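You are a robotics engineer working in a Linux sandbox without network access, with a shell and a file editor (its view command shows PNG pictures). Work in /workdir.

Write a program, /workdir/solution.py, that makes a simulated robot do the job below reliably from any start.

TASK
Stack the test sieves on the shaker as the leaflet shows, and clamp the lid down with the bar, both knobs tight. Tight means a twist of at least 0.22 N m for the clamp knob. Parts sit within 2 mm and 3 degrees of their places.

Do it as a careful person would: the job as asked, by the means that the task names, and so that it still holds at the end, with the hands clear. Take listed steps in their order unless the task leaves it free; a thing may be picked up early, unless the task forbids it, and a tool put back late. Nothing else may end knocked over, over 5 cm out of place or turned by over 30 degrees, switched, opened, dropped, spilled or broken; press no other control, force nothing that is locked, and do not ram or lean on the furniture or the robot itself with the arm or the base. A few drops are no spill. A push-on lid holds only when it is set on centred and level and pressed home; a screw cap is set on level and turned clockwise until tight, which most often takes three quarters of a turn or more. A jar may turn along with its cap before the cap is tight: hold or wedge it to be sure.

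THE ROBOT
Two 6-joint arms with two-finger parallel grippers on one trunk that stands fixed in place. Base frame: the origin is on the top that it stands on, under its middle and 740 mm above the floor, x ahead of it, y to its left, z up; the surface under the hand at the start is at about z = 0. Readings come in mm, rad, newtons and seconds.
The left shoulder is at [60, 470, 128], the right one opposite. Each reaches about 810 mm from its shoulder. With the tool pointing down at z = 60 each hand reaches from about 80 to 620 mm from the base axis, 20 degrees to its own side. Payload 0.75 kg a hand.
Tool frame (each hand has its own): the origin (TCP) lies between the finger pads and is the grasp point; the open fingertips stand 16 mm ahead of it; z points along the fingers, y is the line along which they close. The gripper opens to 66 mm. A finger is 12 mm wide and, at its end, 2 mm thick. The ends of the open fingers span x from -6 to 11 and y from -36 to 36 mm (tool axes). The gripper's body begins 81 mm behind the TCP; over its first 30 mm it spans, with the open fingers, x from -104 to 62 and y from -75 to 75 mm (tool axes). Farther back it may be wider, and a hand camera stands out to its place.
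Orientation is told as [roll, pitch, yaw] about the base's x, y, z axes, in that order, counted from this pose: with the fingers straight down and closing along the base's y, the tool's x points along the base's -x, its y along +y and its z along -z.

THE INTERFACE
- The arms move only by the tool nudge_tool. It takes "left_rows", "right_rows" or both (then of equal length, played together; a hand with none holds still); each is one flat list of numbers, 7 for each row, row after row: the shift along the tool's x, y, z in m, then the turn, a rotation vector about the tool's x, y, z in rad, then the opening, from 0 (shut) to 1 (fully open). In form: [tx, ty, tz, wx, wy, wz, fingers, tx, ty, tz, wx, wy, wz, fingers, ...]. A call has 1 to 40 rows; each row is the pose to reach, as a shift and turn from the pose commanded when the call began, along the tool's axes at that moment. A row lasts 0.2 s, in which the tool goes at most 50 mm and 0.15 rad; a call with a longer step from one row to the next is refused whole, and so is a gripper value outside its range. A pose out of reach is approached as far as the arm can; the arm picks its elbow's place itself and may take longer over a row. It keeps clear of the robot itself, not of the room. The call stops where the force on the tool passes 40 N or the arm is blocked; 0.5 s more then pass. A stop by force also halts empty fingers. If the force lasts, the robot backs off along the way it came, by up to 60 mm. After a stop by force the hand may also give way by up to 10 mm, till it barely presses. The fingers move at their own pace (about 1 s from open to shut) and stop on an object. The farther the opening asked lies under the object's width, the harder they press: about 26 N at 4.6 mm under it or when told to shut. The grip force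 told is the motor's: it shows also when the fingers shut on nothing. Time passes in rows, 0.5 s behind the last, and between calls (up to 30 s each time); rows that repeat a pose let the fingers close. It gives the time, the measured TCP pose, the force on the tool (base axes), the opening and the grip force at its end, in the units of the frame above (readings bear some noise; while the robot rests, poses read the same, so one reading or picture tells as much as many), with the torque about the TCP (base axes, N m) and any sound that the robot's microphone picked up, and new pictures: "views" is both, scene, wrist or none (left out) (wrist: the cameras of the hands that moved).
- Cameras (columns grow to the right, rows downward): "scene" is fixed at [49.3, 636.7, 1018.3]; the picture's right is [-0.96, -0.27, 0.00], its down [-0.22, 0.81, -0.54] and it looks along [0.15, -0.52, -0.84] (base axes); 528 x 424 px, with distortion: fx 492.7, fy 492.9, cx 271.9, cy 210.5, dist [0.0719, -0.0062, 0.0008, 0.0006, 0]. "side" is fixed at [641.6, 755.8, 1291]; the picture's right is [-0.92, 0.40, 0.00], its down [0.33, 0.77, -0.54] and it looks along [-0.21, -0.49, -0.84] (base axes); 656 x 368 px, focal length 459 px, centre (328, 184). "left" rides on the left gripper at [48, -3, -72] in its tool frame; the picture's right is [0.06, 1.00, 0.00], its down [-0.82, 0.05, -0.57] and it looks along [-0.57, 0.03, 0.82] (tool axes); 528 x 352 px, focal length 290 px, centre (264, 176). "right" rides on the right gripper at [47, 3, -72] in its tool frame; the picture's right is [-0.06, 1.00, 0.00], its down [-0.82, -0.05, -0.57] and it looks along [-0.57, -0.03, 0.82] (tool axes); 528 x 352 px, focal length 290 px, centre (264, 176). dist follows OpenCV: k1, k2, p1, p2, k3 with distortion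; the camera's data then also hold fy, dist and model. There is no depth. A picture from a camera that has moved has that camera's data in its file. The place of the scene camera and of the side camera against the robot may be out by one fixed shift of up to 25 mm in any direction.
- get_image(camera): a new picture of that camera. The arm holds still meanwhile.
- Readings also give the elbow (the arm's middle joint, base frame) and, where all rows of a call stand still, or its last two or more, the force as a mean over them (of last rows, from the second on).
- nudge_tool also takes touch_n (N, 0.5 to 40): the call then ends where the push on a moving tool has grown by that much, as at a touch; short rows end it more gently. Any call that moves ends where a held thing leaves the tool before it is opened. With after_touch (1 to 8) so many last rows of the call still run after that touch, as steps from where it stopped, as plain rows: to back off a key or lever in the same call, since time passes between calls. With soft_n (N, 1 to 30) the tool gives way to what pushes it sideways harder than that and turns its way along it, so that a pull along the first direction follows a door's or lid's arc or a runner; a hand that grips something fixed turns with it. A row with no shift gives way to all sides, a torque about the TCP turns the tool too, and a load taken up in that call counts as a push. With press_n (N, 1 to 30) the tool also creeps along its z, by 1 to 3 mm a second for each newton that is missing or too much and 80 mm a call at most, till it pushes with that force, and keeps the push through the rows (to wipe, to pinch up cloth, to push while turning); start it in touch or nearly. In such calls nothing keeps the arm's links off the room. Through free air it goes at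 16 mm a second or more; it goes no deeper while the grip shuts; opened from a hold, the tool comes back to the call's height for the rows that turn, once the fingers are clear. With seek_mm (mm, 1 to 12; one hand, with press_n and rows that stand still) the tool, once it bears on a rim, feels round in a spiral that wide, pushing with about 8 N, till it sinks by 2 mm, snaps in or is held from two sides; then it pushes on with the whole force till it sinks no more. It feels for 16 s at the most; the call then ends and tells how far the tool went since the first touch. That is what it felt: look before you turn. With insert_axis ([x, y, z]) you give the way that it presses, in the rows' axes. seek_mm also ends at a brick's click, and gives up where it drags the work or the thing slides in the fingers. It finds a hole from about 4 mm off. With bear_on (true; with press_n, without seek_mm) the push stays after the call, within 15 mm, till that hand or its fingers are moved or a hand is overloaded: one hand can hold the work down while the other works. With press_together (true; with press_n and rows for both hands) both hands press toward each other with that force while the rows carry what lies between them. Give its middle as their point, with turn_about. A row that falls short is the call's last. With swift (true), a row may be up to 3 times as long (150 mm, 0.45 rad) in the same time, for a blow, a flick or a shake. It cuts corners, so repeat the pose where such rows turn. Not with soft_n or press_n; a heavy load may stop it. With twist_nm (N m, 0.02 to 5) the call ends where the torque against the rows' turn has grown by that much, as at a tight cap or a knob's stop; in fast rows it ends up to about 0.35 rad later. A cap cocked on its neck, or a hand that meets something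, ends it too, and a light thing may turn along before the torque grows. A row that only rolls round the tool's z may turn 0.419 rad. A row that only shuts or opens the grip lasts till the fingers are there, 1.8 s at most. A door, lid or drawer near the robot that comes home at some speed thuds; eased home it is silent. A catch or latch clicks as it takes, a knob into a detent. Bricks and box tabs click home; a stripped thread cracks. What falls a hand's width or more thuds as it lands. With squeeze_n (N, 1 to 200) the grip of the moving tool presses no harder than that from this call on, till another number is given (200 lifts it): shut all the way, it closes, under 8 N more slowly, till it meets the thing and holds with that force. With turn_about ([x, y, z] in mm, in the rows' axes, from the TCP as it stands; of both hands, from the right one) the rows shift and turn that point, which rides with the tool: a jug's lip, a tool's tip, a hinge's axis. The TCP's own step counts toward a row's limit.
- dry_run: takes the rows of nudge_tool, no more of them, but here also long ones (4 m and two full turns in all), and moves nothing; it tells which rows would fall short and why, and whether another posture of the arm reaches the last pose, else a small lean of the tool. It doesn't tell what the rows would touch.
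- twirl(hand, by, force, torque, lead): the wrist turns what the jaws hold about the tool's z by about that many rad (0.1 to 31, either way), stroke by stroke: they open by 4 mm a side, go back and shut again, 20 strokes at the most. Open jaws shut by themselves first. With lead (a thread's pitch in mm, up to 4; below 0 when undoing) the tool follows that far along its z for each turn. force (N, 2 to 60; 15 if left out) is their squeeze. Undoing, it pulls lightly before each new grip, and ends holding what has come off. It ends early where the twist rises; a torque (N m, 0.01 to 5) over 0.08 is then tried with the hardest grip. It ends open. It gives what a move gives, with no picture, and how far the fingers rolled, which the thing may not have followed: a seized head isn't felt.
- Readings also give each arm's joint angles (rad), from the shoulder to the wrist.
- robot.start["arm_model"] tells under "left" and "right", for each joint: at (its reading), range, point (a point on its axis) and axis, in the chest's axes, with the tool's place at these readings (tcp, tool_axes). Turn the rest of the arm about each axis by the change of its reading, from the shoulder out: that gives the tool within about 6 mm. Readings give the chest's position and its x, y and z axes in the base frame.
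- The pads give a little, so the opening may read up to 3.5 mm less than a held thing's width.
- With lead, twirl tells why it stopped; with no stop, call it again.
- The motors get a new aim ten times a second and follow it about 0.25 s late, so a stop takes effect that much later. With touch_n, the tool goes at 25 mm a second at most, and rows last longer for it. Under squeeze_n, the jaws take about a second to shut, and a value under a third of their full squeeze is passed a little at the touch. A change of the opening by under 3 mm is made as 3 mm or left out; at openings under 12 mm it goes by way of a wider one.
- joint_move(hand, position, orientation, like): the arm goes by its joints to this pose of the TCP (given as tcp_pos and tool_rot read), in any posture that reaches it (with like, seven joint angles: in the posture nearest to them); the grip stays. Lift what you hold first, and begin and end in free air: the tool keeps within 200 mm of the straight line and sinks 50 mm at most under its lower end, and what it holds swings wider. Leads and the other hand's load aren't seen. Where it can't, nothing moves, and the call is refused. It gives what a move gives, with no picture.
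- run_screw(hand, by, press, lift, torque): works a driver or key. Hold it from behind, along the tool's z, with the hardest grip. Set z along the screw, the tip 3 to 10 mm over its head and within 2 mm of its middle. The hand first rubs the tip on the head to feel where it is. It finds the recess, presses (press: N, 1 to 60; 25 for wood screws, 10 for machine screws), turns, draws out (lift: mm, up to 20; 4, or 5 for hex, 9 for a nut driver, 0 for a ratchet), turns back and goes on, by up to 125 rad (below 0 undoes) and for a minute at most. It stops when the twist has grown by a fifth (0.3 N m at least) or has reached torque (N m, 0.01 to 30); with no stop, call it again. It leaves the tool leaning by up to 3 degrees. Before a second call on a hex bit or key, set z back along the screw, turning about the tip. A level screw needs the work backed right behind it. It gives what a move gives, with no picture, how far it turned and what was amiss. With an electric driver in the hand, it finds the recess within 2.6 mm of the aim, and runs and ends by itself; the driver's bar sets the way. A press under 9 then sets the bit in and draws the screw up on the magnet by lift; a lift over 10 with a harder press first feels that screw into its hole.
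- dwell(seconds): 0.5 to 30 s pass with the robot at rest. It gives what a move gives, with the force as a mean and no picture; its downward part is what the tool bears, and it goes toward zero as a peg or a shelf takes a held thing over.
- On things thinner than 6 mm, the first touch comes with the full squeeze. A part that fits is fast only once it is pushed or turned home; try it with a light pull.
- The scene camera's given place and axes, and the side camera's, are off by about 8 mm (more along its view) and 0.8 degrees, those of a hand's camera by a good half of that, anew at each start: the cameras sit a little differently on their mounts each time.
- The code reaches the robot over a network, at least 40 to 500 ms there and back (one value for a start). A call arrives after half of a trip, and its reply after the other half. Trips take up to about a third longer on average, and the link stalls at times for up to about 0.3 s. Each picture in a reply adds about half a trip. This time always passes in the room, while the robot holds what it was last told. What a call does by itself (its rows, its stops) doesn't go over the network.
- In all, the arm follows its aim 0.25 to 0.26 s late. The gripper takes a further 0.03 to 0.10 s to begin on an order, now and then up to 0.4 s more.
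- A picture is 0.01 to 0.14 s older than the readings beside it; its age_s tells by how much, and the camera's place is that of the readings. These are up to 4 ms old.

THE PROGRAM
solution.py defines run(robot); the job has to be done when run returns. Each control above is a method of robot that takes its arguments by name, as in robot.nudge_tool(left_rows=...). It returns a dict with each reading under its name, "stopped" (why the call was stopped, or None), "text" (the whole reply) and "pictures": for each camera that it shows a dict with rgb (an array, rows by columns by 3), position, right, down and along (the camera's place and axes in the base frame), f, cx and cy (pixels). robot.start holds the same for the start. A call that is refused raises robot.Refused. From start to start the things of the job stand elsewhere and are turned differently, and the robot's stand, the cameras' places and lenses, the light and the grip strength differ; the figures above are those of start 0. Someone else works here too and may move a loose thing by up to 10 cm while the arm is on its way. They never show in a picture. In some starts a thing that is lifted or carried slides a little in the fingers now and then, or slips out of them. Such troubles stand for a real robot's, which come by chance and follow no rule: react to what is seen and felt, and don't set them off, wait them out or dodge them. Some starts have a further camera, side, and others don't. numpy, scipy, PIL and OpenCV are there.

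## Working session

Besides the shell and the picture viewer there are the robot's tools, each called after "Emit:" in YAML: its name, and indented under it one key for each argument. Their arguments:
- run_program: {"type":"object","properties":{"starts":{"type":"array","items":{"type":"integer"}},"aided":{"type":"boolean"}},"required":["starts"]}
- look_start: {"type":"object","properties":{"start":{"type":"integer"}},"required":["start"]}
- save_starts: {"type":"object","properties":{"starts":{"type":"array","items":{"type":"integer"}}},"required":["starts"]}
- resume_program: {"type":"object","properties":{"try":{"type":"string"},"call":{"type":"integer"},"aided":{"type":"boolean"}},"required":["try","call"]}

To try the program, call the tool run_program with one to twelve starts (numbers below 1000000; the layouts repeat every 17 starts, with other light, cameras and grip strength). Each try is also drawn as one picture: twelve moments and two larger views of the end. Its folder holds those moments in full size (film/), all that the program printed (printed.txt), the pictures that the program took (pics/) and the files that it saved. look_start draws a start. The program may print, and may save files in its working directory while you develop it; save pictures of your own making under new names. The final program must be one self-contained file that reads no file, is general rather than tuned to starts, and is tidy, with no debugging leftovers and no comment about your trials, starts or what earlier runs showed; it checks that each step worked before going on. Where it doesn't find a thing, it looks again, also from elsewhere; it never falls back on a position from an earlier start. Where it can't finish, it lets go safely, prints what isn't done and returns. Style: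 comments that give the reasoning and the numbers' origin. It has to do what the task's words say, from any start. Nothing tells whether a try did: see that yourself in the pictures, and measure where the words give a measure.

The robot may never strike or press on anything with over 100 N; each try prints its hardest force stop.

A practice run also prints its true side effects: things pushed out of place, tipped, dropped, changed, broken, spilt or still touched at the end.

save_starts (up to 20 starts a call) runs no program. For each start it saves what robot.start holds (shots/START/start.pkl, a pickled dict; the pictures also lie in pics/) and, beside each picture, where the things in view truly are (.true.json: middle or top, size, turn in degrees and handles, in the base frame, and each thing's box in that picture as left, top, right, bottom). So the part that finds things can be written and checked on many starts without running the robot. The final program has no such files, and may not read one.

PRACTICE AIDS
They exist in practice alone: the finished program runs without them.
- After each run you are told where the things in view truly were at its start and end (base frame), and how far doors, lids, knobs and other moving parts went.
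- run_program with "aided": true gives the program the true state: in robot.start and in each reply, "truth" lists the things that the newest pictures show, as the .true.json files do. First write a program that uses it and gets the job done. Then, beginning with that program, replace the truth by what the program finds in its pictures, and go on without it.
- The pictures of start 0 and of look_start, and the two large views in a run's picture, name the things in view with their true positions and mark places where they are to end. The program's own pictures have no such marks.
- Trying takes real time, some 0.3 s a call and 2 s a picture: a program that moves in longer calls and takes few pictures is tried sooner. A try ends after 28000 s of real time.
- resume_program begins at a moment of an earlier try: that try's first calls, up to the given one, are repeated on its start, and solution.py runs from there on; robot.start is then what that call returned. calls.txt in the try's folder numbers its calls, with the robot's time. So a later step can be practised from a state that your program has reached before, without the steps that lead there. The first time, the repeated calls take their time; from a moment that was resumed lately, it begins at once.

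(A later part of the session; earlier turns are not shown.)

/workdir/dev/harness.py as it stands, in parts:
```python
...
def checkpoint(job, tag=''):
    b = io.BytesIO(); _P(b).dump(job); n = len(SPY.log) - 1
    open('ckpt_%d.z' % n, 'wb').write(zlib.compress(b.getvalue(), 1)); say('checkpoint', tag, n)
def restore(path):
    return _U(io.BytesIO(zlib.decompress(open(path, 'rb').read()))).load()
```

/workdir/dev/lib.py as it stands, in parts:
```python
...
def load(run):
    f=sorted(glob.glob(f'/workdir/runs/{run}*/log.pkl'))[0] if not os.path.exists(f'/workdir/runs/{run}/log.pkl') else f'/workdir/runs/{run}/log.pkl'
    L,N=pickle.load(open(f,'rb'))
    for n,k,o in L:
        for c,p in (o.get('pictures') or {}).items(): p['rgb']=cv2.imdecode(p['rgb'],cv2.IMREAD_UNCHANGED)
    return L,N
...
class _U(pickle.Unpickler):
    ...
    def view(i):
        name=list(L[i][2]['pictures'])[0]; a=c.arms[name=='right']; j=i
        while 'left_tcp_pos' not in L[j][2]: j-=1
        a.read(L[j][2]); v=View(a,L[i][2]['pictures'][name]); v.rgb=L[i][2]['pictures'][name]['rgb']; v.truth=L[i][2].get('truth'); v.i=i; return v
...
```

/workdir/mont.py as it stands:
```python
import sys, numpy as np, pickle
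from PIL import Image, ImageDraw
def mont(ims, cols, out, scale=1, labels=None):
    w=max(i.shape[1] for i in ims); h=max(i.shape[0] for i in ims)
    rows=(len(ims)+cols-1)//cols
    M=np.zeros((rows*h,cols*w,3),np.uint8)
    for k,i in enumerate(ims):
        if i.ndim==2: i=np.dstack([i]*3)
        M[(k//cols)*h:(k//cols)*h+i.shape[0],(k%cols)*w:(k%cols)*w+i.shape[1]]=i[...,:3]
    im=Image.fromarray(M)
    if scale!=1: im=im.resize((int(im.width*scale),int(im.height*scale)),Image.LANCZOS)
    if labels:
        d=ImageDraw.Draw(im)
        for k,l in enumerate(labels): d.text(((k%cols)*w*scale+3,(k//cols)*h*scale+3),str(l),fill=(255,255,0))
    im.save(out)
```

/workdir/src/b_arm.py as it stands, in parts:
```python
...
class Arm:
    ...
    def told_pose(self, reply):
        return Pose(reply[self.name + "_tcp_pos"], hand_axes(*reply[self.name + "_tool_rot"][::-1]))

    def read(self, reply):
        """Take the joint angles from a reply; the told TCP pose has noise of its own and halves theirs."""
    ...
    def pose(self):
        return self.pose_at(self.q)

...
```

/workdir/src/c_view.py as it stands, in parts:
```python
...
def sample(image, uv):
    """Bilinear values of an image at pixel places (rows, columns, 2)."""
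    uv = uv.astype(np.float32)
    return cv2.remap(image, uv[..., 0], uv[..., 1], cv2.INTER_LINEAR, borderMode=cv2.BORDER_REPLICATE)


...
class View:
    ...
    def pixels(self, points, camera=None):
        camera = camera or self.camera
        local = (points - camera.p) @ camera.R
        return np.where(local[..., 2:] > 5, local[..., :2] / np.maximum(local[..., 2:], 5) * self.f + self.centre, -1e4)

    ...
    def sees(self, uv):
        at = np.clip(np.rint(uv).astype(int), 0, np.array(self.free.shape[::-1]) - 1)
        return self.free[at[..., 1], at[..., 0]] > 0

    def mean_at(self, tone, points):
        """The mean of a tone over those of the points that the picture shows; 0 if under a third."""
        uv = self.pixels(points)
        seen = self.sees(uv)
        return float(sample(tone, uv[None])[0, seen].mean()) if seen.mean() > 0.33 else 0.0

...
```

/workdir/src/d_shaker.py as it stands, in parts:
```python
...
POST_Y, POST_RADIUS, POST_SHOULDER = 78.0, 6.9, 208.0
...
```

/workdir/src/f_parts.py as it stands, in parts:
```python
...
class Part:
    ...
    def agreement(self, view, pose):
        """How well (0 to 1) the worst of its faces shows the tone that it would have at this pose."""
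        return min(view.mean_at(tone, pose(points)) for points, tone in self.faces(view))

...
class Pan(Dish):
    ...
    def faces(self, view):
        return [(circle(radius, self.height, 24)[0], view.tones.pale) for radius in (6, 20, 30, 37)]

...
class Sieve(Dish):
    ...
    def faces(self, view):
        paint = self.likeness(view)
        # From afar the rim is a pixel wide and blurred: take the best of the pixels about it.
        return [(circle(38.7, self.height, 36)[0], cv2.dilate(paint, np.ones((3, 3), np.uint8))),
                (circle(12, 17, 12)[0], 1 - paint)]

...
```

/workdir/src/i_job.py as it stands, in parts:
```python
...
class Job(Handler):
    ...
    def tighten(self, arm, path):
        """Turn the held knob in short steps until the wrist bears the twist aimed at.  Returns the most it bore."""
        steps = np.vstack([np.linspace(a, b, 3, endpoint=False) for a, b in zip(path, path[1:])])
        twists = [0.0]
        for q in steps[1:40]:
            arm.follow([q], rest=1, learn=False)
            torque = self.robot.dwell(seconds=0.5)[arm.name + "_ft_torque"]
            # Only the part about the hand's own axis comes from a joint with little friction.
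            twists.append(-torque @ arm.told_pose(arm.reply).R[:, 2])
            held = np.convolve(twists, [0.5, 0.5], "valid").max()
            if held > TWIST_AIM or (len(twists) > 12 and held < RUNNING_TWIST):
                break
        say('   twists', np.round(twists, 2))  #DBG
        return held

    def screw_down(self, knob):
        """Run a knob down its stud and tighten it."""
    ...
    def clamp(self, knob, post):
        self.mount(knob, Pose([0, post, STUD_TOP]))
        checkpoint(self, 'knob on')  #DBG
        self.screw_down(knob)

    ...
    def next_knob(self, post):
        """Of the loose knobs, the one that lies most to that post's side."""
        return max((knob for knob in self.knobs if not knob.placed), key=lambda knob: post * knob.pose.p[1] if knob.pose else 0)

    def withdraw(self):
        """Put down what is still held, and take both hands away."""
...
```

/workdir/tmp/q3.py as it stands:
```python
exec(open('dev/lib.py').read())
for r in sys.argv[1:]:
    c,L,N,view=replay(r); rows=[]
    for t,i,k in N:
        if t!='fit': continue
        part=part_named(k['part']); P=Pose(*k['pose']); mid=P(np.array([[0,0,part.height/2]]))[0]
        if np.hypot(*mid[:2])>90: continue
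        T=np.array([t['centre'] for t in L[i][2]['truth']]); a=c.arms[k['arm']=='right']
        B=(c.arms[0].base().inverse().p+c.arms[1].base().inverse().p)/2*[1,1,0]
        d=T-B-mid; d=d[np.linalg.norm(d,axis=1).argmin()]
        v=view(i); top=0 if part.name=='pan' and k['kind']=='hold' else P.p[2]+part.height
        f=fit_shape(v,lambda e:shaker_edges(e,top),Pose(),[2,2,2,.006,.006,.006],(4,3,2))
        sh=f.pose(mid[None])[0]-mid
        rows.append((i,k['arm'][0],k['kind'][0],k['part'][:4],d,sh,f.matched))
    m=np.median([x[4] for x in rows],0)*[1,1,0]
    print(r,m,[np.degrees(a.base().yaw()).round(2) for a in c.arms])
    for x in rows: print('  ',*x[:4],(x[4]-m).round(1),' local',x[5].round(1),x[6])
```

View /workdir/tmp/a.png

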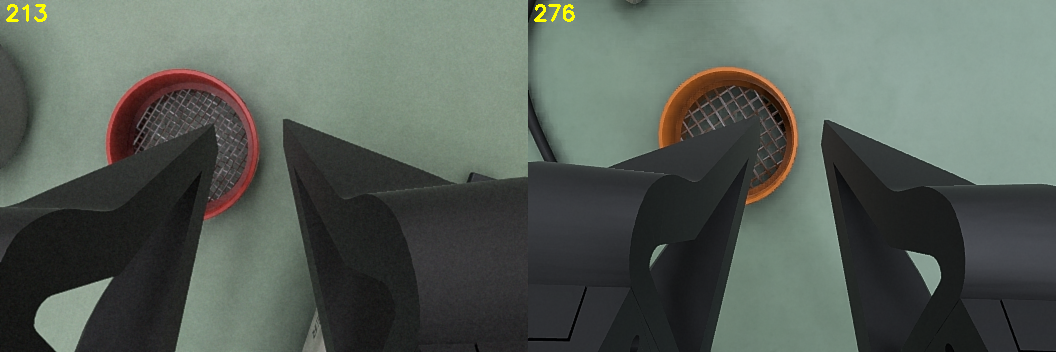

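```bash
cd /workdir; python - <<'E'
import re
p='src/c_view.py'; s=open(p).read()
s=s.replace('''    def mean_at(self, tone, points):
        """The mean of a tone over those of the points that the picture shows; 0 if under a third."""
        uv = self.pixels(points)
        seen = self.sees(uv)
        return float(sample(tone, uv[None])[0, seen].mean()) if seen.mean() > 0.33 else 0.0''','''    def mean_at(self, tone, points, unseen=0.0):
        """The mean of a tone over those of the points that the picture shows, if it shows a third of them."""
        uv = self.pixels(points)
        seen = self.sees(uv)
        return float(sample(tone, uv[None])[0, seen].mean()) if seen.mean() > 0.33 else unseen''')
open(p,'w').write(s)
p='src/f_parts.py'; s=open(p).read()
s=s.replace('''        """How well (0 to 1) the worst of its faces shows the tone that it would have at this pose."""
        return min(view.mean_at(tone, pose(points)) for points, tone in self.faces(view))''','''        """How well (0 to 1) the worst of its faces in view shows the tone that it would have at this pose."""
        shown = (view.mean_at(tone, pose(points), None) for points, tone in self.faces(view))
        return min((value for value in shown if value is not None), default=0.0)''')
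open(p,'w').write(s)
p='src/i_job.py'; s=open(p).read()
s=s.replace("twists.append(-torque @ arm.told_pose(arm.reply).R[:, 2])","twists.append(-np.dot(torque, arm.told_pose(arm.reply).R[:, 2]))")
open(p,'w').write(s)
E
for r in 021_start0 021_start2; do echo == $r; grep -vE '^\[[0-9]+\]       |route' runs/$r/say.txt | sed -n '/set the lid on/,$p' | cut -c1-190; done; cat runs/021_start0/printed.txt | tail -20
```

```text
== 021_start0
[286] checkpoint set the lid on 286
[286] PLAN bar 20.11 20.11 right tilt 20 to [  0.   0. 208.]
[290]   pick bar [-0.49  1.73  3.53 -1.57  2.6  -0.4 ] [ 100.57 -234.26   15.34]
[292]    at [ 0.21  0.55 -0.36  0.2   0.14 -0.06]
[293]   pick bar [ 0.19  0.6   0.1  -0.02 -0.27 -0.03] [ 100.76 -233.66   15.44]
[296]    at [ 0.3  -0.23 -0.2  -0.11  0.03 -0.15]
[297]    width 29.5 26.0
[299]   hold  [50. 51.] w 29.5 [-0.08  0.01 -0.27  0.02 -0.13 -0.07] share 1.0
[299]   bring 10.11 [1.02 0.5  0.9  0.16 1.42 2.59]
[303]   hold  [51. 50.] w 29.5 [-0.18 -0.02  0.06  0.    0.01  0.01] share 1.0
[309]    over [-0.1   0.44 24.84] down [ 0.03 -0.6   1.36  0.09 -0.1   0.06]
[312]   inspect bar [-0.05 -0.14  0.07  0.62  0.26  0.1 ] share 0.92 scores 90.92 90.4
[312] checkpoint lay the bar over the lid 312
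[312] PLAN knob 24.19 24.19 left tilt 0 to [  0.  78. 228.]
[316]   pick knob [ 0.05 -0.55 -0.12  0.   -0.04 -0.  ] [-40.3  181.88  -0.79]
[318]    at [ 0.78  0.14  0.06  0.01 -0.23  0.2 ]
[319]   pick knob [-0.01  0.21  0.07  0.04  0.02  0.  ] [-40.31 182.08  -0.72]
[320]    at [ 0.03  0.39  1.09  0.06  0.03 -0.06]
[321]    width 34.0 25.8
[323]   hold  [62. 63.] w 34.0 [-0.08  0.27 -0.12 -0.02 -0.21 -0.06] share 0.97
[323]   bring 10.19 [ 0.91  0.35  1.    0.09  1.78 -2.73]
[329]   hold  [50. 51.] w 34.0 [ 0.16 -0.02 -0.16  0.01  0.1   0.  ] share 0.78
[336]    over [-0.25  0.37  6.29] down [-0.3   0.55 -0.79 -0.09 -0.09  0.  ]
[338]    eased [-0.43  0.47 -0.41 -0.27 -0.15 -0.  ] top [-0.49  0.56  0.  ] share 0.78
[341]   inspect knob [-0.2   0.05 -0.81 -1.05 -1.   -0.  ] share 0.8 scores 68.44 67.34
[341] checkpoint knob on 341
[341] STROKE left 43 tilt 0.0 [0.91 0.35 1.04 0.09 1.75 2.6 ] [ 0.91  0.35  1.04  0.09  1.75 -2.65]
[351]    stroke 5.38 None 34.4 [ 1.33  0.1  -0.09] 0.03
[359]    stroke 10.75 None 34.4 [ 0.69  0.4  -1.21] 0.08
[366]    stroke 16.12 None 34.4 [-0.11  0.45 -0.69] -0.04
[373]    stroke 21.5 None 34.4 [ 0.34  0.47 -0.43] 0.09
[380]    stroke 26.88 None 34.4 [0.37 0.36 0.68] 0.08
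[387]    stroke 32.25 None 34.4 [ 0.2   0.61 -0.82] 0.05
[394]    stroke 37.62 None 34.4 [ 0.16  0.29 -0.46] 0.12
[400]    !! nudge_tool stopped in row 12 (left hand): the torque grew by the amount asked; the commanded pose is now the measured one []
[400]    stroke 43.0 stopped in row 12 (l 34.4 [0.06 0.75 0.35] -0.19
[409] Traceback (most recent call last):
  File "solution.py", line 1920, in run
    _run(spy)
    ~~~~^^^^^
  File "solution.py", line 1874, in run
    to_do[0][1]()
    ~~~~~~~~~~~^^
  File "solution.py", line 1851, in <lambda>
    yield "screw the %s knob tight" % name, lambda post=post: self.clamp(self.next_knob(post), post)
                                                              ~~~~~~~~~~^^^^^^^^^^^^^^^^^^^^^^^^^^^^
  File "solution.py", line 1842, in clamp
    self.screw_down(knob)
    ~~~~~~~~~~~~~~~^^^^^^
  File "solution.py", line 1830, in screw_down
    twist = self.tighten(arm, path)
  File "solution.py", line 1803, in tighten
    twists.append(-torque @ arm.told_pose(arm.reply).R[:, 2])
                  ^^^^^^^
TypeError: bad operand type for unary -: 'list'

[409] checkpoint failure 409
[409] cpu 23.43 time 1088.4
== 021_start2
[273] checkpoint set the lid on 273
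[273] PLAN bar 18.38 18.38 right tilt 20 to [  0.   0. 208.]
[277]   pick bar [ 0.35  0.68 -2.06  1.63 -1.96 -0.06] [  17.49 -387.93    1.35]
[280]    at [-0.78  0.82 -0.07  0.15 -0.01 -0.01]
[281]   pick bar [ 0.05 -0.88 -0.36 -0.04  0.35 -0.09] [  17.54 -388.81    0.98]
[282]    at [-0.3   0.9   0.7   0.3  -0.08 -0.07]
[283]    width 29.7 21.0
[285]   hold  [59. 59.] w 29.7 [-0.21  0.49  0.26 -0.01 -0.34  0.24] share 1.0
[285]   bring 9.0 [1.   0.53 0.86 0.18 1.48 2.54]
[290]   hold  [59. 60.] w 29.7 [-0.27  0.02  0.26 -0.01 -0.18  0.02] share 1.0
[293]    over [ 0.15 -0.19 22.97] down [ 0.28 -0.37  0.92  0.32 -0.36 -0.06]
[296]   inspect bar [ 0.34 -0.25  0.32  0.66 -0.15 -0.06] share 0.91 scores 94.17 93.6
[296] checkpoint lay the bar over the lid 296
[296] PLAN knob 24.18 24.18 left tilt 0 to [  0.  78. 228.]
[300]   pick knob [-0.66 -1.78  1.3   0.06 -0.08  0.  ] [ 93.22 412.71   0.21]
[303]    at [ 0.22 -1.17  0.82 -0.28 -0.05  0.09]
[304]   pick knob [ 0.28  0.11  0.7  -0.03 -0.01 -0.  ] [ 93.5  412.81   0.9 ]
[307]    at [ 0.48 -0.28 -0.5  -0.13 -0.03 -0.16]
[308]    width 34.8 21.3
[310]   hold  [61. 62.] w 34.8 [-0.13 -0.1   0.02 -0.   -0.33  0.02] share 0.97
[310]   bring 10.19 [ 0.94  0.37  0.99 -0.01  1.78  2.69]
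[314]   hold  [54. 54.] w 34.8 [ 0.01 -0.04 -0.06 -0.    0.01  0.01] share 0.85
[318]    over [ 0.35 -0.3   3.64] down [ 0.05  0.38  0.1  -0.28 -0.34  0.17]
[320]    eased [ 0.11  0.12  0.42 -0.25  0.12  0.  ] top [0.15 0.21 0.  ] share 0.81
[323]   inspect knob [ 0.11  0.12 -0.78 -0.66 -0.06  0.  ] share 0.83 scores 72.79 70.97
[323] checkpoint knob on 323
[323] STROKE left 43 tilt 0.0 [ 0.94  0.37  1.01 -0.01  1.76  2.61] [ 0.94  0.37  1.01 -0.01  1.76 -2.64]
[333]    stroke 5.38 None 34.3 [ 0.09 -0.22 -0.18] 0.06
[341]    stroke 10.75 None 34.3 [-0.07 -0.18 -0.83] 0.11
[349]    stroke 16.12 None 34.3 [-0.09 -0.14  0.38] 0.09
[356]    stroke 21.5 None 34.3 [-0.04 -0.13 -1.2 ] 0.06
[363]    stroke 26.88 None 34.3 [-0.57 -0.08  0.93] 0.0
[371]    stroke 32.25 None 34.3 [ 0.61 -0.29 -2.08] 0.11
[379]    stroke 37.62 None 34.3 [-0.4  -0.07 -0.39] 0.07
[385]    !! nudge_tool stopped in row 20 (left hand): the torque grew by the amount asked; the commanded pose is now the measured one []
[385]    stroke 43.0 stopped in row 20 (l 34.3 [-0.3   0.05  0.93] -0.27
[395] Traceback (most recent call last):
  File "solution.py", line 1920, in run
    _run(spy)
    ~~~~^^^^^
  File "solution.py", line 1874, in run
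    to_do[0][1]()
    ~~~~~~~~~~~^^
  File "solution.py", line 1851, in <lambda>
    yield "screw the %s knob tight" % name, lambda post=post: self.clamp(self.next_knob(post), post)
                                                              ~~~~~~~~~~^^^^^^^^^^^^^^^^^^^^^^^^^^^^
  File "solution.py", line 1842, in clamp
    self.screw_down(knob)
    ~~~~~~~~~~~~~~~^^^^^^
  File "solution.py", line 1830, in screw_down
    twist = self.tighten(arm, path)
  File "solution.py", line 1803, in tighten
    twists.append(-torque @ arm.told_pose(arm.reply).R[:, 2])
                  ^^^^^^^
TypeError: bad operand type for unary -: 'list'

[395] checkpoint failure 395
[395] cpu 23.2 time 1055.3
the orange sieve slipped out of the fingers; trying again
TypeError: bad operand type for unary -: 'list'
```

```bash
cd /workdir; cat dev/harness.py; ls dev; python tmp/q3.py 021_start0 021_start2 2>&1 | cut -c1-150 | tail -64
```

```text
# ---- development harness
import pickle, time, traceback
np.set_printoptions(precision=2, suppress=True, linewidth=220)
NOTES = []; JOB = []
SPY = None
def say(*a):
    a = [round(float(x), 2) if isinstance(x, (float, np.floating)) else x for x in a]
    print('[%d]' % (len(SPY.log) - 1 if SPY else 0), *a, file=open('say.txt', 'a'))
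def note(tag, **k):
    NOTES.append((tag, len(SPY.log) - 1 if SPY else 0, k))
def tw(t): return np.r_[t[:3], np.degrees(t[3:])]
class Spy:
    def __init__(s, robot):
        global SPY
        s.robot = robot; s.start = robot.start; s.Refused = robot.Refused; s.log = [('start', {}, robot.start)]; SPY = s
    def __getattr__(s, name):
        def call(**k):
            o = getattr(s.robot, name)(**k)
            s.log.append((name, k, o))
            odd = [(a, b) for a, b in o.items() if 'reach' in a or 'sound' in a]
            if o.get('stopped') or odd: say('   !!', name, o.get('stopped'), odd)
            return o
        return call
    def save(s):
        L = []
        for n, k, o in s.log:
            o = dict(o)
            if o.get('pictures'):
                o['pictures'] = {c: dict(p, rgb=cv2.imencode('.png', np.asarray(p['rgb']))[1]) for c, p in o['pictures'].items()}
            L.append((n, k, o))
        pickle.dump((L, NOTES), open('log.pkl', 'wb'))
_run = run
def run(robot):
    spy = Spy(robot); t = time.process_time()
    try:
        _run(spy)
    except Exception:
        say(traceback.format_exc()); print(traceback.format_exc().splitlines()[-1])
        if JOB: checkpoint(JOB[0], 'failure')
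    finally:
        say('cpu', time.process_time() - t, 'time', spy.log[-1][2].get('time_s')); spy.save()
import zlib, io, os
class _P(pickle.Pickler):
    def persistent_id(s, o):
        if isinstance(o, Spy): return 'robot'
        if o is UNKNOWN_BENCH: return 'UNKNOWN_BENCH'
        if isinstance(o, type) and globals().get(o.__name__) is o and o.__module__ == Pose.__module__: return o.__name__
        if isinstance(o, (Tones, Overhead)) or isinstance(o, np.ndarray) and o.shape == (352, 528, 3): return 'none'
class _U(pickle.Unpickler):
    def persistent_load(s, p): return SPY if p == 'robot' else None if p == 'none' else globals()[p]
def checkpoint(job, tag=''):
    b = io.BytesIO(); _P(b).dump(job); n = len(SPY.log) - 1
    open('ckpt_%d.z' % n, 'wb').write(zlib.compress(b.getvalue(), 1)); say('checkpoint', tag, n)
def restore(path):
    return _U(io.BytesIO(zlib.decompress(open(path, 'rb').read()))).load()
ba0.py
ba1.py
ba2.py
cal0.py
cal1.py
cal2.py
cal3.py
cal4.py
cal5.py
dims.py
dr.py
dr2.py
e1.py
e2.py
e3.py
e4.py
e5.py
e6.py
e_common.py
ef.py
fr0.py
fr1.py
fr2.py
harness.py
kin.py
lib.py
ov.py
say.sh
sh0.py
shk.py
t_det.py
t_det2.py
t_shk.py
x0.py
x2.py
x3.py
x4.py
021_start0 [-0.92 -6.83  0.  ] [np.float64(-1.34), np.float64(-0.76)]
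   95 r h pan [-0.8  0.6 -1.1]  local [ 0.  -0.1 -0.4] 20
   100 r i pan [-0.6  0.6  0. ]  local [0.5 0.4 1. ] 35
   118 l h purp [-0.  -0.3  1.2]  local [-0.4 -0.  -0.7] 36
   124 l i purp [ 0.3 -0.   1.3]  local [-0.3 -0.3 -1.1] 55
   141 r h yell [ 0.2 -0.1 -0.8]  local [0.1 0.  0.2] 20
   150 r i yell [-0.7  0.1  0.3]  local [-0.1 -0.4  0.5] 37
   167 l h blue [ 0.  -0.8  1. ]  local [-0.4 -0.1  0.1] 43
   174 l i blue [-0.2 -0.6  1.5]  local [-0.2 -0.4 -1. ] 61
   189 r h red  [ 0.3  0.3 -0.4]  local [-0.1  0.6  0.8] 16
   199 r i red  [ 0.6 -0.  -0. ]  local [0.3 0.1 1.2] 41
   215 l h gree [ 0.5 -0.6  0.3]  local [-1.  -0.8 -0.6] 25
   221 l i gree [ 0.5 -0.4  2.1]  local [-0.5 -0.1 -1.1] 51
   251 r h oran [-1.2  0.2  0.3]  local [-0.1  0.7  0.2] 13
   260 r h oran [-0.5  0.3  0.8]  local [-0.3  0.1 -0.1] 22
   265 r i oran [0.3 0.  0.4]  local [-1.2 -0.6  0.1] 47
   280 r h lid [-0.2  0.5 -0.7]  local [0.5 0.2 0. ] 10
   286 r i lid [-0.2  0.  -0.5]  local [0.4 0.5 0. ] 56
   303 r h bar [-0.6  1.5 -1.6]  local [-0.2 -0.   0. ] 1
   312 r i bar [-0.1  0.7 -0. ]  local [ 0.2  0.3 -0. ] 17
   329 l h knob [ 0.8 -0.6  0. ]  local [-0.2  0.9 -0.7] 48
   338 l e knob [ 0.4 -0.7  0.4]  local [-0.4  0.8 -1. ] 46
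   341 l i knob [ 0.1 -0.3  0.3]  local [-0.2  0.8 -1. ] 41
021_start2 [-2.09  0.47  0.  ] [np.float64(0.08), np.float64(-0.05)]
   101 l h pan [-0.1  1.4  0. ]  local [0.  0.1 0.3] 48
   106 l i pan [0.3 0.7 0.7]  local [-0.3 -0.1  0.1] 68
   123 l h purp [ 0.1 -0.9  0.2]  local [-0.2 -0.3 -0.3] 37
   128 l i purp [ 0.7 -0.3  0.6]  local [-0.3 -0.1 -0.2] 68
   144 r h yell [-0.1  0.8 -0.1]  local [ 0.3 -0.1 -0. ] 34
   154 r i yell [-0.3  0.5  0.7]  local [ 0.1 -0.1  0.1] 49
   174 l h blue [-0.1 -1.  -0.5]  local [-0.1 -0.1  0.1] 38
   179 l i blue [0.7 0.2 0.8]  local [-0.1 -0.6 -0.2] 63
   196 r h red  [-0.5 -0.1 -0.2]  local [0.3 0.2 0.3] 46
   205 r i red  [0.2 0.2 0.6]  local [ 0.1 -0.  -0.1] 56
   220 l h gree [ 0.2 -0.6 -0.4]  local [-0.  -0.4 -0. ] 16
   225 l i gree [0.  0.  0.7]  local [ 0.2 -0.2 -0.4] 53
   241 l h oran [-0.4  0.   0.1]  local [-0.2 -0.2 -0.4] 23
   247 l i oran [-0.1 -0.1  0.6]  local [ 0.2 -0.2 -0.3] 48
   263 r h lid [-0.2  0.3 -0.8]  local [ 0.2 -0.   0. ] 20
   273 r i lid [-0.1 -0.6  0.2]  local [ 0.3  0.2 -0.1] 98
   290 r h bar [ 0.4  1.1 -1.4]  local [-0.  -0.4  0.1] 5
   296 r i bar [-0.   0.4 -0.2]  local [ 0.3 -0.1  0.7] 20
   314 l h knob [ 0.1 -0.7 -0.1]  local [-0.3 -0.9 -0. ] 13
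   320 l e knob [ 0.2 -0.6 -0.4]  local [ 1.1 -0.6 -0.2] 12
   323 l i knob [ 0.2 -0.6  0.4]  local [ 1.4 -0.9  0.5] 19
```

```bash
cd /workdir; cat dev/e6.py | head -30; cat build.py; cat dev/say.sh; head -3 runs/021_start0/calls.txt; sed -n '339,344p' runs/021_start0/calls.txt | cut -c1-200; cat runs/021_start0/printed.txt
```

```text
def kt(v=None):
    o = SPY.log[-1][2]
    return [(t['centre'], t['tilt']) for t in o.get('truth') or [] if t['name'] == 'clamp knob' and t['centre'][2] > 100]
def run(robot):
    c, arm, at = restore('/workdir/runs/015_start0/ckpt_311.z')
    arm.hold = Pose([0.07, 0.25, 23.87], from_rotvec([-2.01513, 2.40558, -0.00485]))
    n = arm.name; s = arm.chain.sign
    def rep(tag):
        r = arm.reply; arm.look()
        say(tag, (arm.pose @ arm.hold).p - at.p, 'w', arm.width, r.get('heard'), kt())
    at = at.shifted([0.6, -1.2, -1])
    hand = at @ arm.hold.inverse()
    for off in ((2.5, 0), (0, -2.5), (-3.3, 0), (0, 3.3), (4.2, 0), (0, -4.2), (-5, 0)):
        h = hand.shifted([*off, 0])
        arm.settle(h.shifted(11 * UP), within=0.4); rep('over %s' % (off,))
        arm.slide(h.shifted(4.5 * UP), pace=2, learn=False); rep('  down')
        arm.grip(44); rep('  open')
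        if not kt() or kt()[0][0][2] < 236 or kt()[0][1] > 3: break
        arm.settle(hand.shifted(8 * UP), within=0.4); arm.grip(0)
        arm.slide(hand.shifted(14 * UP), pace=3)
#!/usr/bin/env python3
"""build.py [final | dev | experiment.py]"""
import sys,glob,re
mode=sys.argv[1] if len(sys.argv)>1 else 'dev'
text=''.join(open(f).read() for f in sorted(glob.glob('/workdir/src/*.py')))
if mode=='final':
    text=''.join(l for l in text.splitlines(True) if not l.rstrip().endswith('#DBG'))
else:
    if mode!='dev': text+='\n\n'+open(mode).read()
    text+=open('/workdir/dev/harness.py').read()
compile(text,'solution.py','exec')
open('/workdir/solution.py','w').write(text); print(mode,len(text.splitlines()),'lines')
#!/bin/bash
awk '/checkpoint survey/{f=1} f||/Traceback|!!/' /workdir/runs/$1*/say.txt | grep -v '^\[[0-9]*\]       ' | sed 's/  */ /g; s/\[ /[/g; s/ \]/]/g' | cut -c1-170
1 1.9 s nudge_tool
2 5.8 s nudge_tool
3 10.1 s nudge_tool
339 840.6 s nudge_tool
340 844.0 s nudge_tool
341 844.2 s get_image
342 845.8 s nudge_tool
343 852.5 s nudge_tool
344 854.5 s nudge_tool
the orange sieve slipped out of the fingers; trying again
TypeError: bad operand type for unary -: 'list'
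```

```bash
cd /workdir; cat src/a_geom.py | sed -n 1,40p; cat src/e_room.py
```

```text
from functools import cached_property, partial
from itertools import islice

import cv2
import numpy as np
from scipy.optimize import least_squares
from scipy.sparse.csgraph import dijkstra
from scipy.spatial.transform import Rotation

# ---------------------------------------------------------------- poses

UP = np.array([0.0, 0.0, 1.0])
FINGERS_DOWN = np.diag([-1.0, 1.0, -1.0])  # the tool's axes at roll = pitch = yaw = 0


class Failure(Exception):
    """A step did not work; the text says which."""


class Setback(Failure):
    """A failure after which it is worth beginning the step anew."""


def turn(axis, angle):
    """Rotation matrices about x (0), y (1) or z (2), for one angle or an array of them."""
    angle = np.asarray(angle, float)
    i, j = (axis + 1) % 3, (axis + 2) % 3
    m = np.zeros(angle.shape + (3, 3))
    m[..., axis, axis] = 1.0
    m[..., i, i] = m[..., j, j] = np.cos(angle)
    m[..., j, i] = np.sin(angle)
    m[..., i, j] = -np.sin(angle)
    return m


def from_rotvec(w):
    return Rotation.from_rotvec(w).as_matrix()


def to_rotvec(m):


# ---------------------------------------------------------------- keeping clear

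class Prism:
    """An upright solid whose footprint is a rectangle grown by a radius."""

    def __init__(self, place, top, radius=0.0, half=(0.0, 0.0), yaw=0.0, low=-1e3):
        self.place, self.half = [float(v) for v in place], half
        self.top, self.radius, self.yaw, self.low = float(top), float(radius), float(yaw), float(low)

    def aside(self, x, y, z):
        x, y = x - self.place[0], y - self.place[1]
        if any(self.half):
            cos, sin = np.cos(self.yaw), np.sin(self.yaw)
            x, y = (np.maximum(np.abs(cos * x + sin * y) - self.half[0], 0),
                    np.maximum(np.abs(cos * y - sin * x) - self.half[1], 0))
        return np.sqrt(x * x + y * y) - self.radius


class Patches:
    """Upright solids whose footprints are the marked cells of the bench's map."""

    def __init__(self, marked, top):
        self.top, self.low = top, -1e3
        self.distance = cv2.distanceTransform((~marked).astype(np.uint8), cv2.DIST_L2, 5) * MAP_CELL - MAP_CELL / 2

    def aside(self, x, y, z):
        return self.distance[map_index(x), map_index(y)]


class Tent:
    """The leaflet, an A3 card folded to stand as a tent.  Its frame lies at the middle of its front foot, x backward."""

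    half_length, depth, top, low = 210.0, 193.0, 265.0, -1e3

    def __init__(self, pose):
        self.back = pose.inverse()

    def aside(self, x, y, z):
        x, y = (self.back.R[k, 0] * x + self.back.R[k, 1] * y + self.back.p[k] for k in (0, 1))
        slope = np.arctan2(self.depth / 2, self.top)
        off_face = (np.abs(x - self.depth / 2) - self.depth / 2) * np.cos(slope) + z * np.sin(slope)
        # The map places its edges to about a centimetre.
        return np.maximum(off_face, np.abs(y) - self.half_length) - 12


MAP_HALF, MAP_CELL = 850.0, 5.0  # the bench's map reaches this far from the shaker each way


def map_index(value):
    return np.rint((np.clip(value, -MAP_HALF, MAP_HALF) + MAP_HALF) / MAP_CELL).astype(int)


def gaps(points, solids):
    """How far each point (..., 3) is from the nearest solid."""
    x, y, z = np.ascontiguousarray(np.moveaxis(points, -1, 0), np.float32)
    gap = np.full(z.shape, 1e3, np.float32)
    for solid in solids:
        aside, above = solid.aside(x, y, z), np.maximum(z - solid.top, solid.low - z)
        corner = np.sqrt(aside * aside + above * above)
        gap = np.minimum(gap, np.where((aside > 0) & (above > 0), corner, np.maximum(aside, above)))
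    return gap


def layer(top):
    """A solid that covers the whole bench up to this height."""
    return Prism((0, 0), top, radius=1e4)


# The hand as balls (x, y, z, radius) in tool axes.  A finger's y counts from its pad outward.
FINGER_BALLS = np.array([[-1.5, 1, 13, 3.5], [6.5, 1, 13, 3.5], [2.5, 2, 3, 9], [-2, 6, -12, 10], [6, 6, -12, 10],
                         [-8, 11, -29, 13], [10, 11, -29, 13], [-17, 14, -52, 16], [17, 14, -52, 16], [0, 14, -68, 18]])
BODY_BALLS = np.array([[x, y, -91, 15] for x in (-11, 9) for y in (-63, -42, 42, 63)]  # the fingers' rail
                      + [[x, y, z, 17] for x, z in ((-91, -110), (-68, -121), (-45, -126)) for y in (-10, 10)]  # a housing
                      + [[50, 0, -82, 15], [28, 0, -90, 13],  # the hand's camera on its stalk
                         [-5, 0, -100, 30], [-5, 0, -130, 30], [0, 0, -165, 42], [0, 0, -200, 38]])


def hand_balls(opening):
    finger = FINGER_BALLS + [0, opening / 2, 0, 0]
    return np.vstack([finger, finger * [1, -1, 1, 1], BODY_BALLS])


def arm_clearance(arm, q, solids, opening, load=None):
    """The least gap (mm) between the solids and the arm at joint angles (..., 6), with a load's balls in its hand."""
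    q = np.nan_to_num(q)
    elbow, wrist, tool = arm.chain.links(q + arm.joint_error(q, arm.calibration))
    balls = hand_balls(opening) if load is None else np.vstack([hand_balls(opening), load])
    forearm = elbow[..., None, :] + np.linspace(0, 0.85, 6)[:, None] * (wrist - elbow)[..., None, :]
    centres = np.concatenate([tool(balls[:, :3]), forearm], -2)
    return (gaps(arm.base()(centres), solids) - np.r_[balls[:, 3], np.full(6, 40.0)]).min(-1)


JOINT_SWEEP = np.array([500, 500, 400, 200, 200, 110])  # mm that the hand's farthest corner goes for a radian


def find_route(arm, goal, solids, load, margin):
    """Joint-space corners of a way to the joint angles goal that keeps margin (mm) off the solids, or None.

    It is the cheapest way through a cloud of free postures.  With a load, height costs extra, to keep any fall short.
    """
    ends = np.array([arm.q, goal])
    end_places = arm.pose_at(ends).p
    end_gaps = arm_clearance(arm, ends, solids, arm.width, load)
    least_slack = min(0.02, arm.chain.slack(ends).min() - 1e-3)

    def free(q):
        # The margin tapers off toward an end that itself lies closer to something.
        away = np.linalg.norm(arm.pose_at(q).p[:, None] - end_places, axis=-1)
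        needed = np.minimum(margin, (end_gaps - 1 + 0.01 * margin * away).min(-1))
        return (arm_clearance(arm, q, solids, arm.width, load) >= needed) & (arm.chain.slack(q) > least_slack)

    def cheapest(nodes, neighbours, halt):
        """The nodes on the best way from the first to the last, each linked to its nearest ones."""
        length = np.linalg.norm((nodes[:, None] - nodes) * JOINT_SWEEP, axis=-1)
        near = length.argsort(1).argsort(1) <= neighbours
        a, b = np.nonzero(np.triu(near | near.T, 1))
        counts = 1 + (length[a, b] / 18).astype(int)
        leg = np.repeat(np.arange(len(a)), counts)
        share = np.concatenate([(np.arange(count) + 0.5) / count for count in counts])[:, None]
        q = nodes[a[leg]] * (1 - share) + nodes[b[leg]] * share
        dear = np.ones(len(q)) if load is None else 1 + arm.pose_at(q).p[:, 2] / 40
        cost = np.zeros(length.shape)
        cost[a, b] = np.bincount(leg, np.where(free(q), dear, np.inf)) / counts * length[a, b] + halt
        before = dijkstra(cost, directed=False, indices=0, return_predecessors=True)[1]
        way = [len(nodes) - 1]
        while before[way[0]] >= 0:
            way.insert(0, before[way[0]])
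        return nodes[way] if way[0] == 0 else None

    if load is None and cheapest(ends, 1, 1) is not None:
        return [goal]
    random = np.random.default_rng(int(margin))

    def cloud(round_these, scatter, count):
        """Free postures scattered round the given ones, some of them nearly as low as the lower end."""
        poses = arm.pose_at(round_these)
        shift = random.normal(size=poses.p.shape) * random.uniform(0.3, 1, (len(poses.p), 1)) * scatter
        low = (end_places[:, 2].min() + 15 - poses.p[:, 2]).clip(-2 * scatter)
        shift[:, 2] = np.where(random.uniform(size=len(low)) < 0.25, low, shift[:, 2])
        q = arm.angles_for(poses.shifted(shift))
        q = q[arm.chain.slack(q) > 0.03]
        return q[free(q)][:count]

    def along(way, count):
        leg, share = random.integers(len(way) - 1, size=count), random.uniform(size=(count, 1))
        return way[leg] * (1 - share) + way[leg + 1] * share

    # The tight places are at the ends, so these get clouds of their own, with the hand turned as it is there.
    way = cheapest(np.vstack([ends[0], cloud(ends[[0] * 400], 100, 50), cloud(ends[[1] * 400], 100, 50),
                              cloud(along(ends, 900), 170, 180), ends[1]]), 10, 1)
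    # Straighten it through ever closer clouds.  Each corner is a halt, which is worth 100 mm of way.
    for scatter in (50, 20):
        if way is not None:
            way = cheapest(np.vstack([way[:-1], cloud(along(way, 120), scatter, 24), goal]), 99, 100)
    say('   route', margin, way is not None and arm.pose_at(way).p.round().astype(int).tolist())  #DBG
    return None if way is None else list(way[1:])
```

```bash
cd /workdir; cat > dev/e7.py <<'E'
def run(robot):
    job = restore('/workdir/runs/021_start0/ckpt_341.z'); JOB.append(job)
    for a in job.arms: a.read(robot.start)
    knob = [k for k in job.knobs if k.placed][0]
    job.screw_down(knob)
    checkpoint(job, 'left tight')
    job.clamp(job.next_knob(-POST_Y), -POST_Y)
    checkpoint(job, 'right tight')
    job.screw_down(knob)
    job.withdraw()
E
./build.py dev/e7.py
```

```text
dev/e7.py 1952 lines
```

Emit:
resume_program:
  try: "021_start0"
  call: 341
  aided: true

```text
start 0: the program ran to its end; ended at 1596 s after 280 calls; force stops 0; side effects: none; picture: runs/022_start0/film.png
truly, at the start (base frame, mm): sieve pan middle [235.0, -206.0, 14.0], turned 29.0 degrees; test sieve middle [119.0, 222.0, 14.0], turned -82.0 degrees; test sieve middle [91.0, -292.0, 14.0], turned -44.0 degrees; test sieve middle [502.0, 436.0, 14.0], turned 64.0 degrees; test sieve middle [120.0, -78.0, 14.0], turned 91.0 degrees; test sieve middle [331.0, 388.0, 14.0], turned 166.0 degrees; test sieve middle [486.0, -55.0, 14.0], turned -175.0 degrees; sieve lid middle [444.0, -384.0, 13.0], turned -140.0 degrees; clamp bar middle [428.0, -215.0, 20.0], turned -105.0 degrees; clamp knob middle [460.0, 38.0, 10.0], turned 22.0 degrees; clamp knob middle [288.0, 201.0, 10.0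], turned -38.0 degrees; bar rest middle [428.0, -215.0, 7.0], turned -105.0 degrees
truly, at the end (base frame, mm): sieve pan middle [328.0, 20.0, 56.0], turned -141.0 degrees; test sieve middle [328.0, 20.0, 76.0], turned 109.0 degrees; test sieve middle [329.0, 20.0, 96.0], turned 117.0 degrees; test sieve middle [329.0, 20.0, 116.0], turned 134.0 degrees; test sieve middle [328.0, 20.0, 136.0], turned 59.0 degrees; test sieve middle [328.0, 21.0, 156.0], turned -53.0 degrees; test sieve middle [328.0, 21.0, 176.0], turned 162.0 degrees; sieve lid middle [328.0, 20.0, 195.0], turned 103.0 degrees; clamp bar middle [328.0, 21.0, 214.0], turned 90.0 degrees; clamp knob middle [328.0, -58.0, 230.0], turned 27.0 degrees; clamp knob middle [328.0, 98.0, 230.0], turned 12.0 degrees; bar rest middle [428.0, -215.0, 7.0], turned -105.0 degrees; sealed pellet jar middle [658.0, -540.0, 63.0], turned -85.0 degrees
```

```bash
cd /workdir; grep -vE '^\[[0-9]+\]       |route' runs/022_start0/say.txt | cut -c1-260; python - <<'E'
exec(open('dev/lib.py').read())
L,N=load('022_start0')
print([t for t in L[-1][2].get('truth',[]) if 'knob' in t['name']][:1])
for i,(n,k,o) in enumerate(L):
    T=[(t['centre'],t['turn'] if 'turn' in t else None) for t in o.get('truth') or [] if 'knob' in t['name']]
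    if n=='get_image' and T: print(i,T)
E
```

```text
[0] STROKE left 43 tilt 0.0 [0.91 0.35 1.04 0.09 1.75 2.6 ] [ 0.91  0.35  1.04  0.09  1.75 -2.65]
[10]    stroke 5.38 None 34.6 [ 0.82  0.25 -0.76] 0.11
[18]    stroke 10.75 None 34.4 [ 0.69  0.06 -0.43] 0.09
[25]    stroke 16.12 None 34.4 [ 0.03  0.45 -0.46] 0.06
[33]    stroke 21.5 None 34.4 [0.7  0.29 0.46] 0.0
[40]    stroke 26.88 None 34.4 [ 0.78  0.11 -0.74] 0.01
[47]    stroke 32.25 None 34.4 [ 0.44  0.43 -0.91] 0.04
[54]    stroke 37.62 None 34.4 [ 0.19  0.32 -0.68] 0.05
[60]    !! nudge_tool stopped in row 12 (left hand): the torque grew by the amount asked; the commanded pose is now the measured one []
[60]    stroke 43.0 stopped in row 12 (l 34.4 [-0.39  0.58 -0.21] -0.2
[105]    twists [0.   0.12 0.19 0.23 0.3  0.33 0.31 0.21 0.28 0.19 0.07 0.15 0.19 0.3  0.29 0.41 0.39 0.33 0.36 0.4  0.47]
[108]   inspect knob [ 0.37  1.38 -0.66  0.12  0.05  0.  ] share 0.82 scores 69.17 68.03
[108] checkpoint left tight 108
[108] PLAN knob -1.0 18.47 left tilt -10 to [-125. -100.    0.]
[112]   pick knob [-0.64 -1.07 -0.25 -0.02 -0.02  0.  ] [132.19  17.47  -1.18]
[115]    at [ 0.04  1.6  -4.8   0.22  0.12  0.22]
[116]   pick knob [-0.23  0.2   0.15 -0.01  0.02 -0.  ] [131.97  17.67  -1.04]
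[117]    at [ 0.45  0.06  2.05 -0.1  -0.15  0.2 ]
[118]    width 34.2 26.0
[120]   hold  [65. 66.] w 34.2 [-0.47  0.34  0.14 -0.02 -0.28 -0.07] share 0.96
[120]   bring 7.44 [ 1.22  0.85  0.9   0.26  1.38 -1.57]
[125]   hold  [66. 67.] w 34.2 [-0.11  0.03  0.23 -0.03 -0.12  0.02] share 0.97
[131]    over [ 0.07 -0.4   5.83] down [ 0.08  0.66 -0.28  0.1  -0.06 -0.04]
[134]   inspect knob [ 0.74  0.59 -0.59 -0.14  0.16  0.  ] share 0.93 scores 78.69 78.54
[134] PLAN knob 19.38 19.38 right tilt 0 to [  0. -78. 228.]
[141]   pick knob [ 2.43  1.03 -0.05 -0.01 -0.03 -0.  ] [-122.57  -98.97   -0.05]
[143]    at [-0.21  0.42 -0.04 -0.13 -0.14 -0.13]
[144]   pick knob [-0.09 -0.08  0.75  0.01 -0.01 -0.  ] [-122.67  -99.05    0.7 ]
[145]    at [ 0.03 -0.29  0.34 -0.07 -0.21 -0.16]
[146]    width 33.8 25.9
[148]   hold  [61. 62.] w 33.8 [-1.21 -0.09 -0.3   0.03 -0.21  0.02] share 0.92
[148]   bring 7.29 [ 1.01  0.53  0.72 -0.03  1.86  0.31]
[152]   hold  [49. 51.] w 33.8 [ 0.2   0.02 -0.06  0.01  0.04 -0.01] share 0.74
[155]    over [ 0.23 -0.15  6.39] down [ 0.14  0.14  1.19  0.46 -0.26  0.05]
[157]    eased [-1.   -0.52  2.13 -0.85  1.72  0.  ] top [-0.4  -0.22  0.  ] share 0.77
[160]   inspect knob [-0.73 -0.2   1.73 -0.83  2.06 -0.  ] share 0.76 scores 64.4 59.57
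[160] checkpoint knob on 160
[160] STROKE right 43 tilt 0.0 [ 1.01  0.52  0.76 -0.03  1.83 -2.65] [ 1.01  0.52  0.76 -0.03  1.83  2.6 ]
[170]    stroke 5.38 None 34.9 [ 0.07 -0.19  1.56] 0.04
[177]    stroke 10.75 None 34.9 [ 0.06  0.09 -0.68] 0.1
[184]    stroke 16.12 None 35.1 [ 0.21 -0.    0.3 ] 0.0
[192]    stroke 21.5 None 34.9 [ 0.24 -0.1   0.05] -0.03
[200]    stroke 26.88 None 34.9 [ 0.24 -0.83  1.03] 0.03
[207]    stroke 32.25 None 34.4 [0.15 1.   0.71] 0.0
[214]    stroke 37.62 None 34.4 [-0.09  0.33  0.41] -0.03
[220]    !! nudge_tool stopped in row 10 (right hand): the torque grew by the amount asked; the commanded pose is now the measured one []
[220]    stroke 43.0 stopped in row 10 (r 34.6 [-0.17  0.39 -0.19] -0.3
[243]    twists [0.   0.17 0.23 0.22 0.29 0.31 0.35 0.4  0.37 0.49]
[246]   inspect knob [ 0.31  0.21  2.36  0.18 -1.17 -0.  ] share 0.81 scores 69.49 64.64
[246] checkpoint right tight 246
[246] STROKE left 43 tilt 0.0 [0.91 0.35 1.04 0.09 1.75 2.6 ] [ 0.91  0.35  1.04  0.09  1.75 -2.65]
[260]    !! nudge_tool stopped in row 3 (left hand): the torque grew by the amount asked; the commanded pose is now the measured one []
[260]    stroke 5.38 stopped in row 3 (le 34.6 [-0.16 -0.8   1.37] -0.18
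[276]    twists [0.   0.14 0.19 0.29 0.37 0.38 0.48]
[279]   inspect knob [-0.26  1.01 -0.34 -0.17 -0.13  0.  ] share 0.82 scores 70.95 70.35
[280] cpu 8.75 time 1596.3
[{'name': 'clamp knob', 'centre': [328.0, -58.0, 230.0], 'size': [36.0, 36.0, 20.0], 'yaw': 27.0, 'tilt': 0, 'foot_top_z': [220.0, 240.0]}]
108 [([460.0, 38.0, 10.0], None), ([328.0, 98.0, 230.0], None)]
112 [([460.0, 38.0, 10.0], None), ([328.0, 98.0, 230.0], None)]
116 [([460.0, 38.0, 10.0], None), ([328.0, 98.0, 230.0], None)]
120 [([460.0, 38.0, 49.0], None), ([328.0, 98.0, 230.0], None)]
125 [([208.0, -83.0, 28.0], None), ([328.0, 98.0, 230.0], None)]
134 [([205.0, -79.0, 10.0], None), ([328.0, 98.0, 230.0], None)]
141 [([205.0, -79.0, 10.0], None), ([328.0, 98.0, 230.0], None)]
144 [([205.0, -79.0, 10.0], None), ([328.0, 98.0, 230.0], None)]
148 [([206.0, -79.0, 53.0], None), ([328.0, 98.0, 230.0], None)]
152 [([327.0, -58.0, 251.0], None), ([328.0, 98.0, 230.0], None)]
157 [([328.0, -58.0, 238.0], None), ([328.0, 98.0, 230.0], None)]
160 [([328.0, -58.0, 238.0], None), ([328.0, 98.0, 230.0], None)]
246 [([328.0, -58.0, 230.0], None), ([328.0, 98.0, 230.0], None)]
279 [([328.0, -58.0, 230.0], None), ([328.0, 98.0, 230.0], None)]
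```

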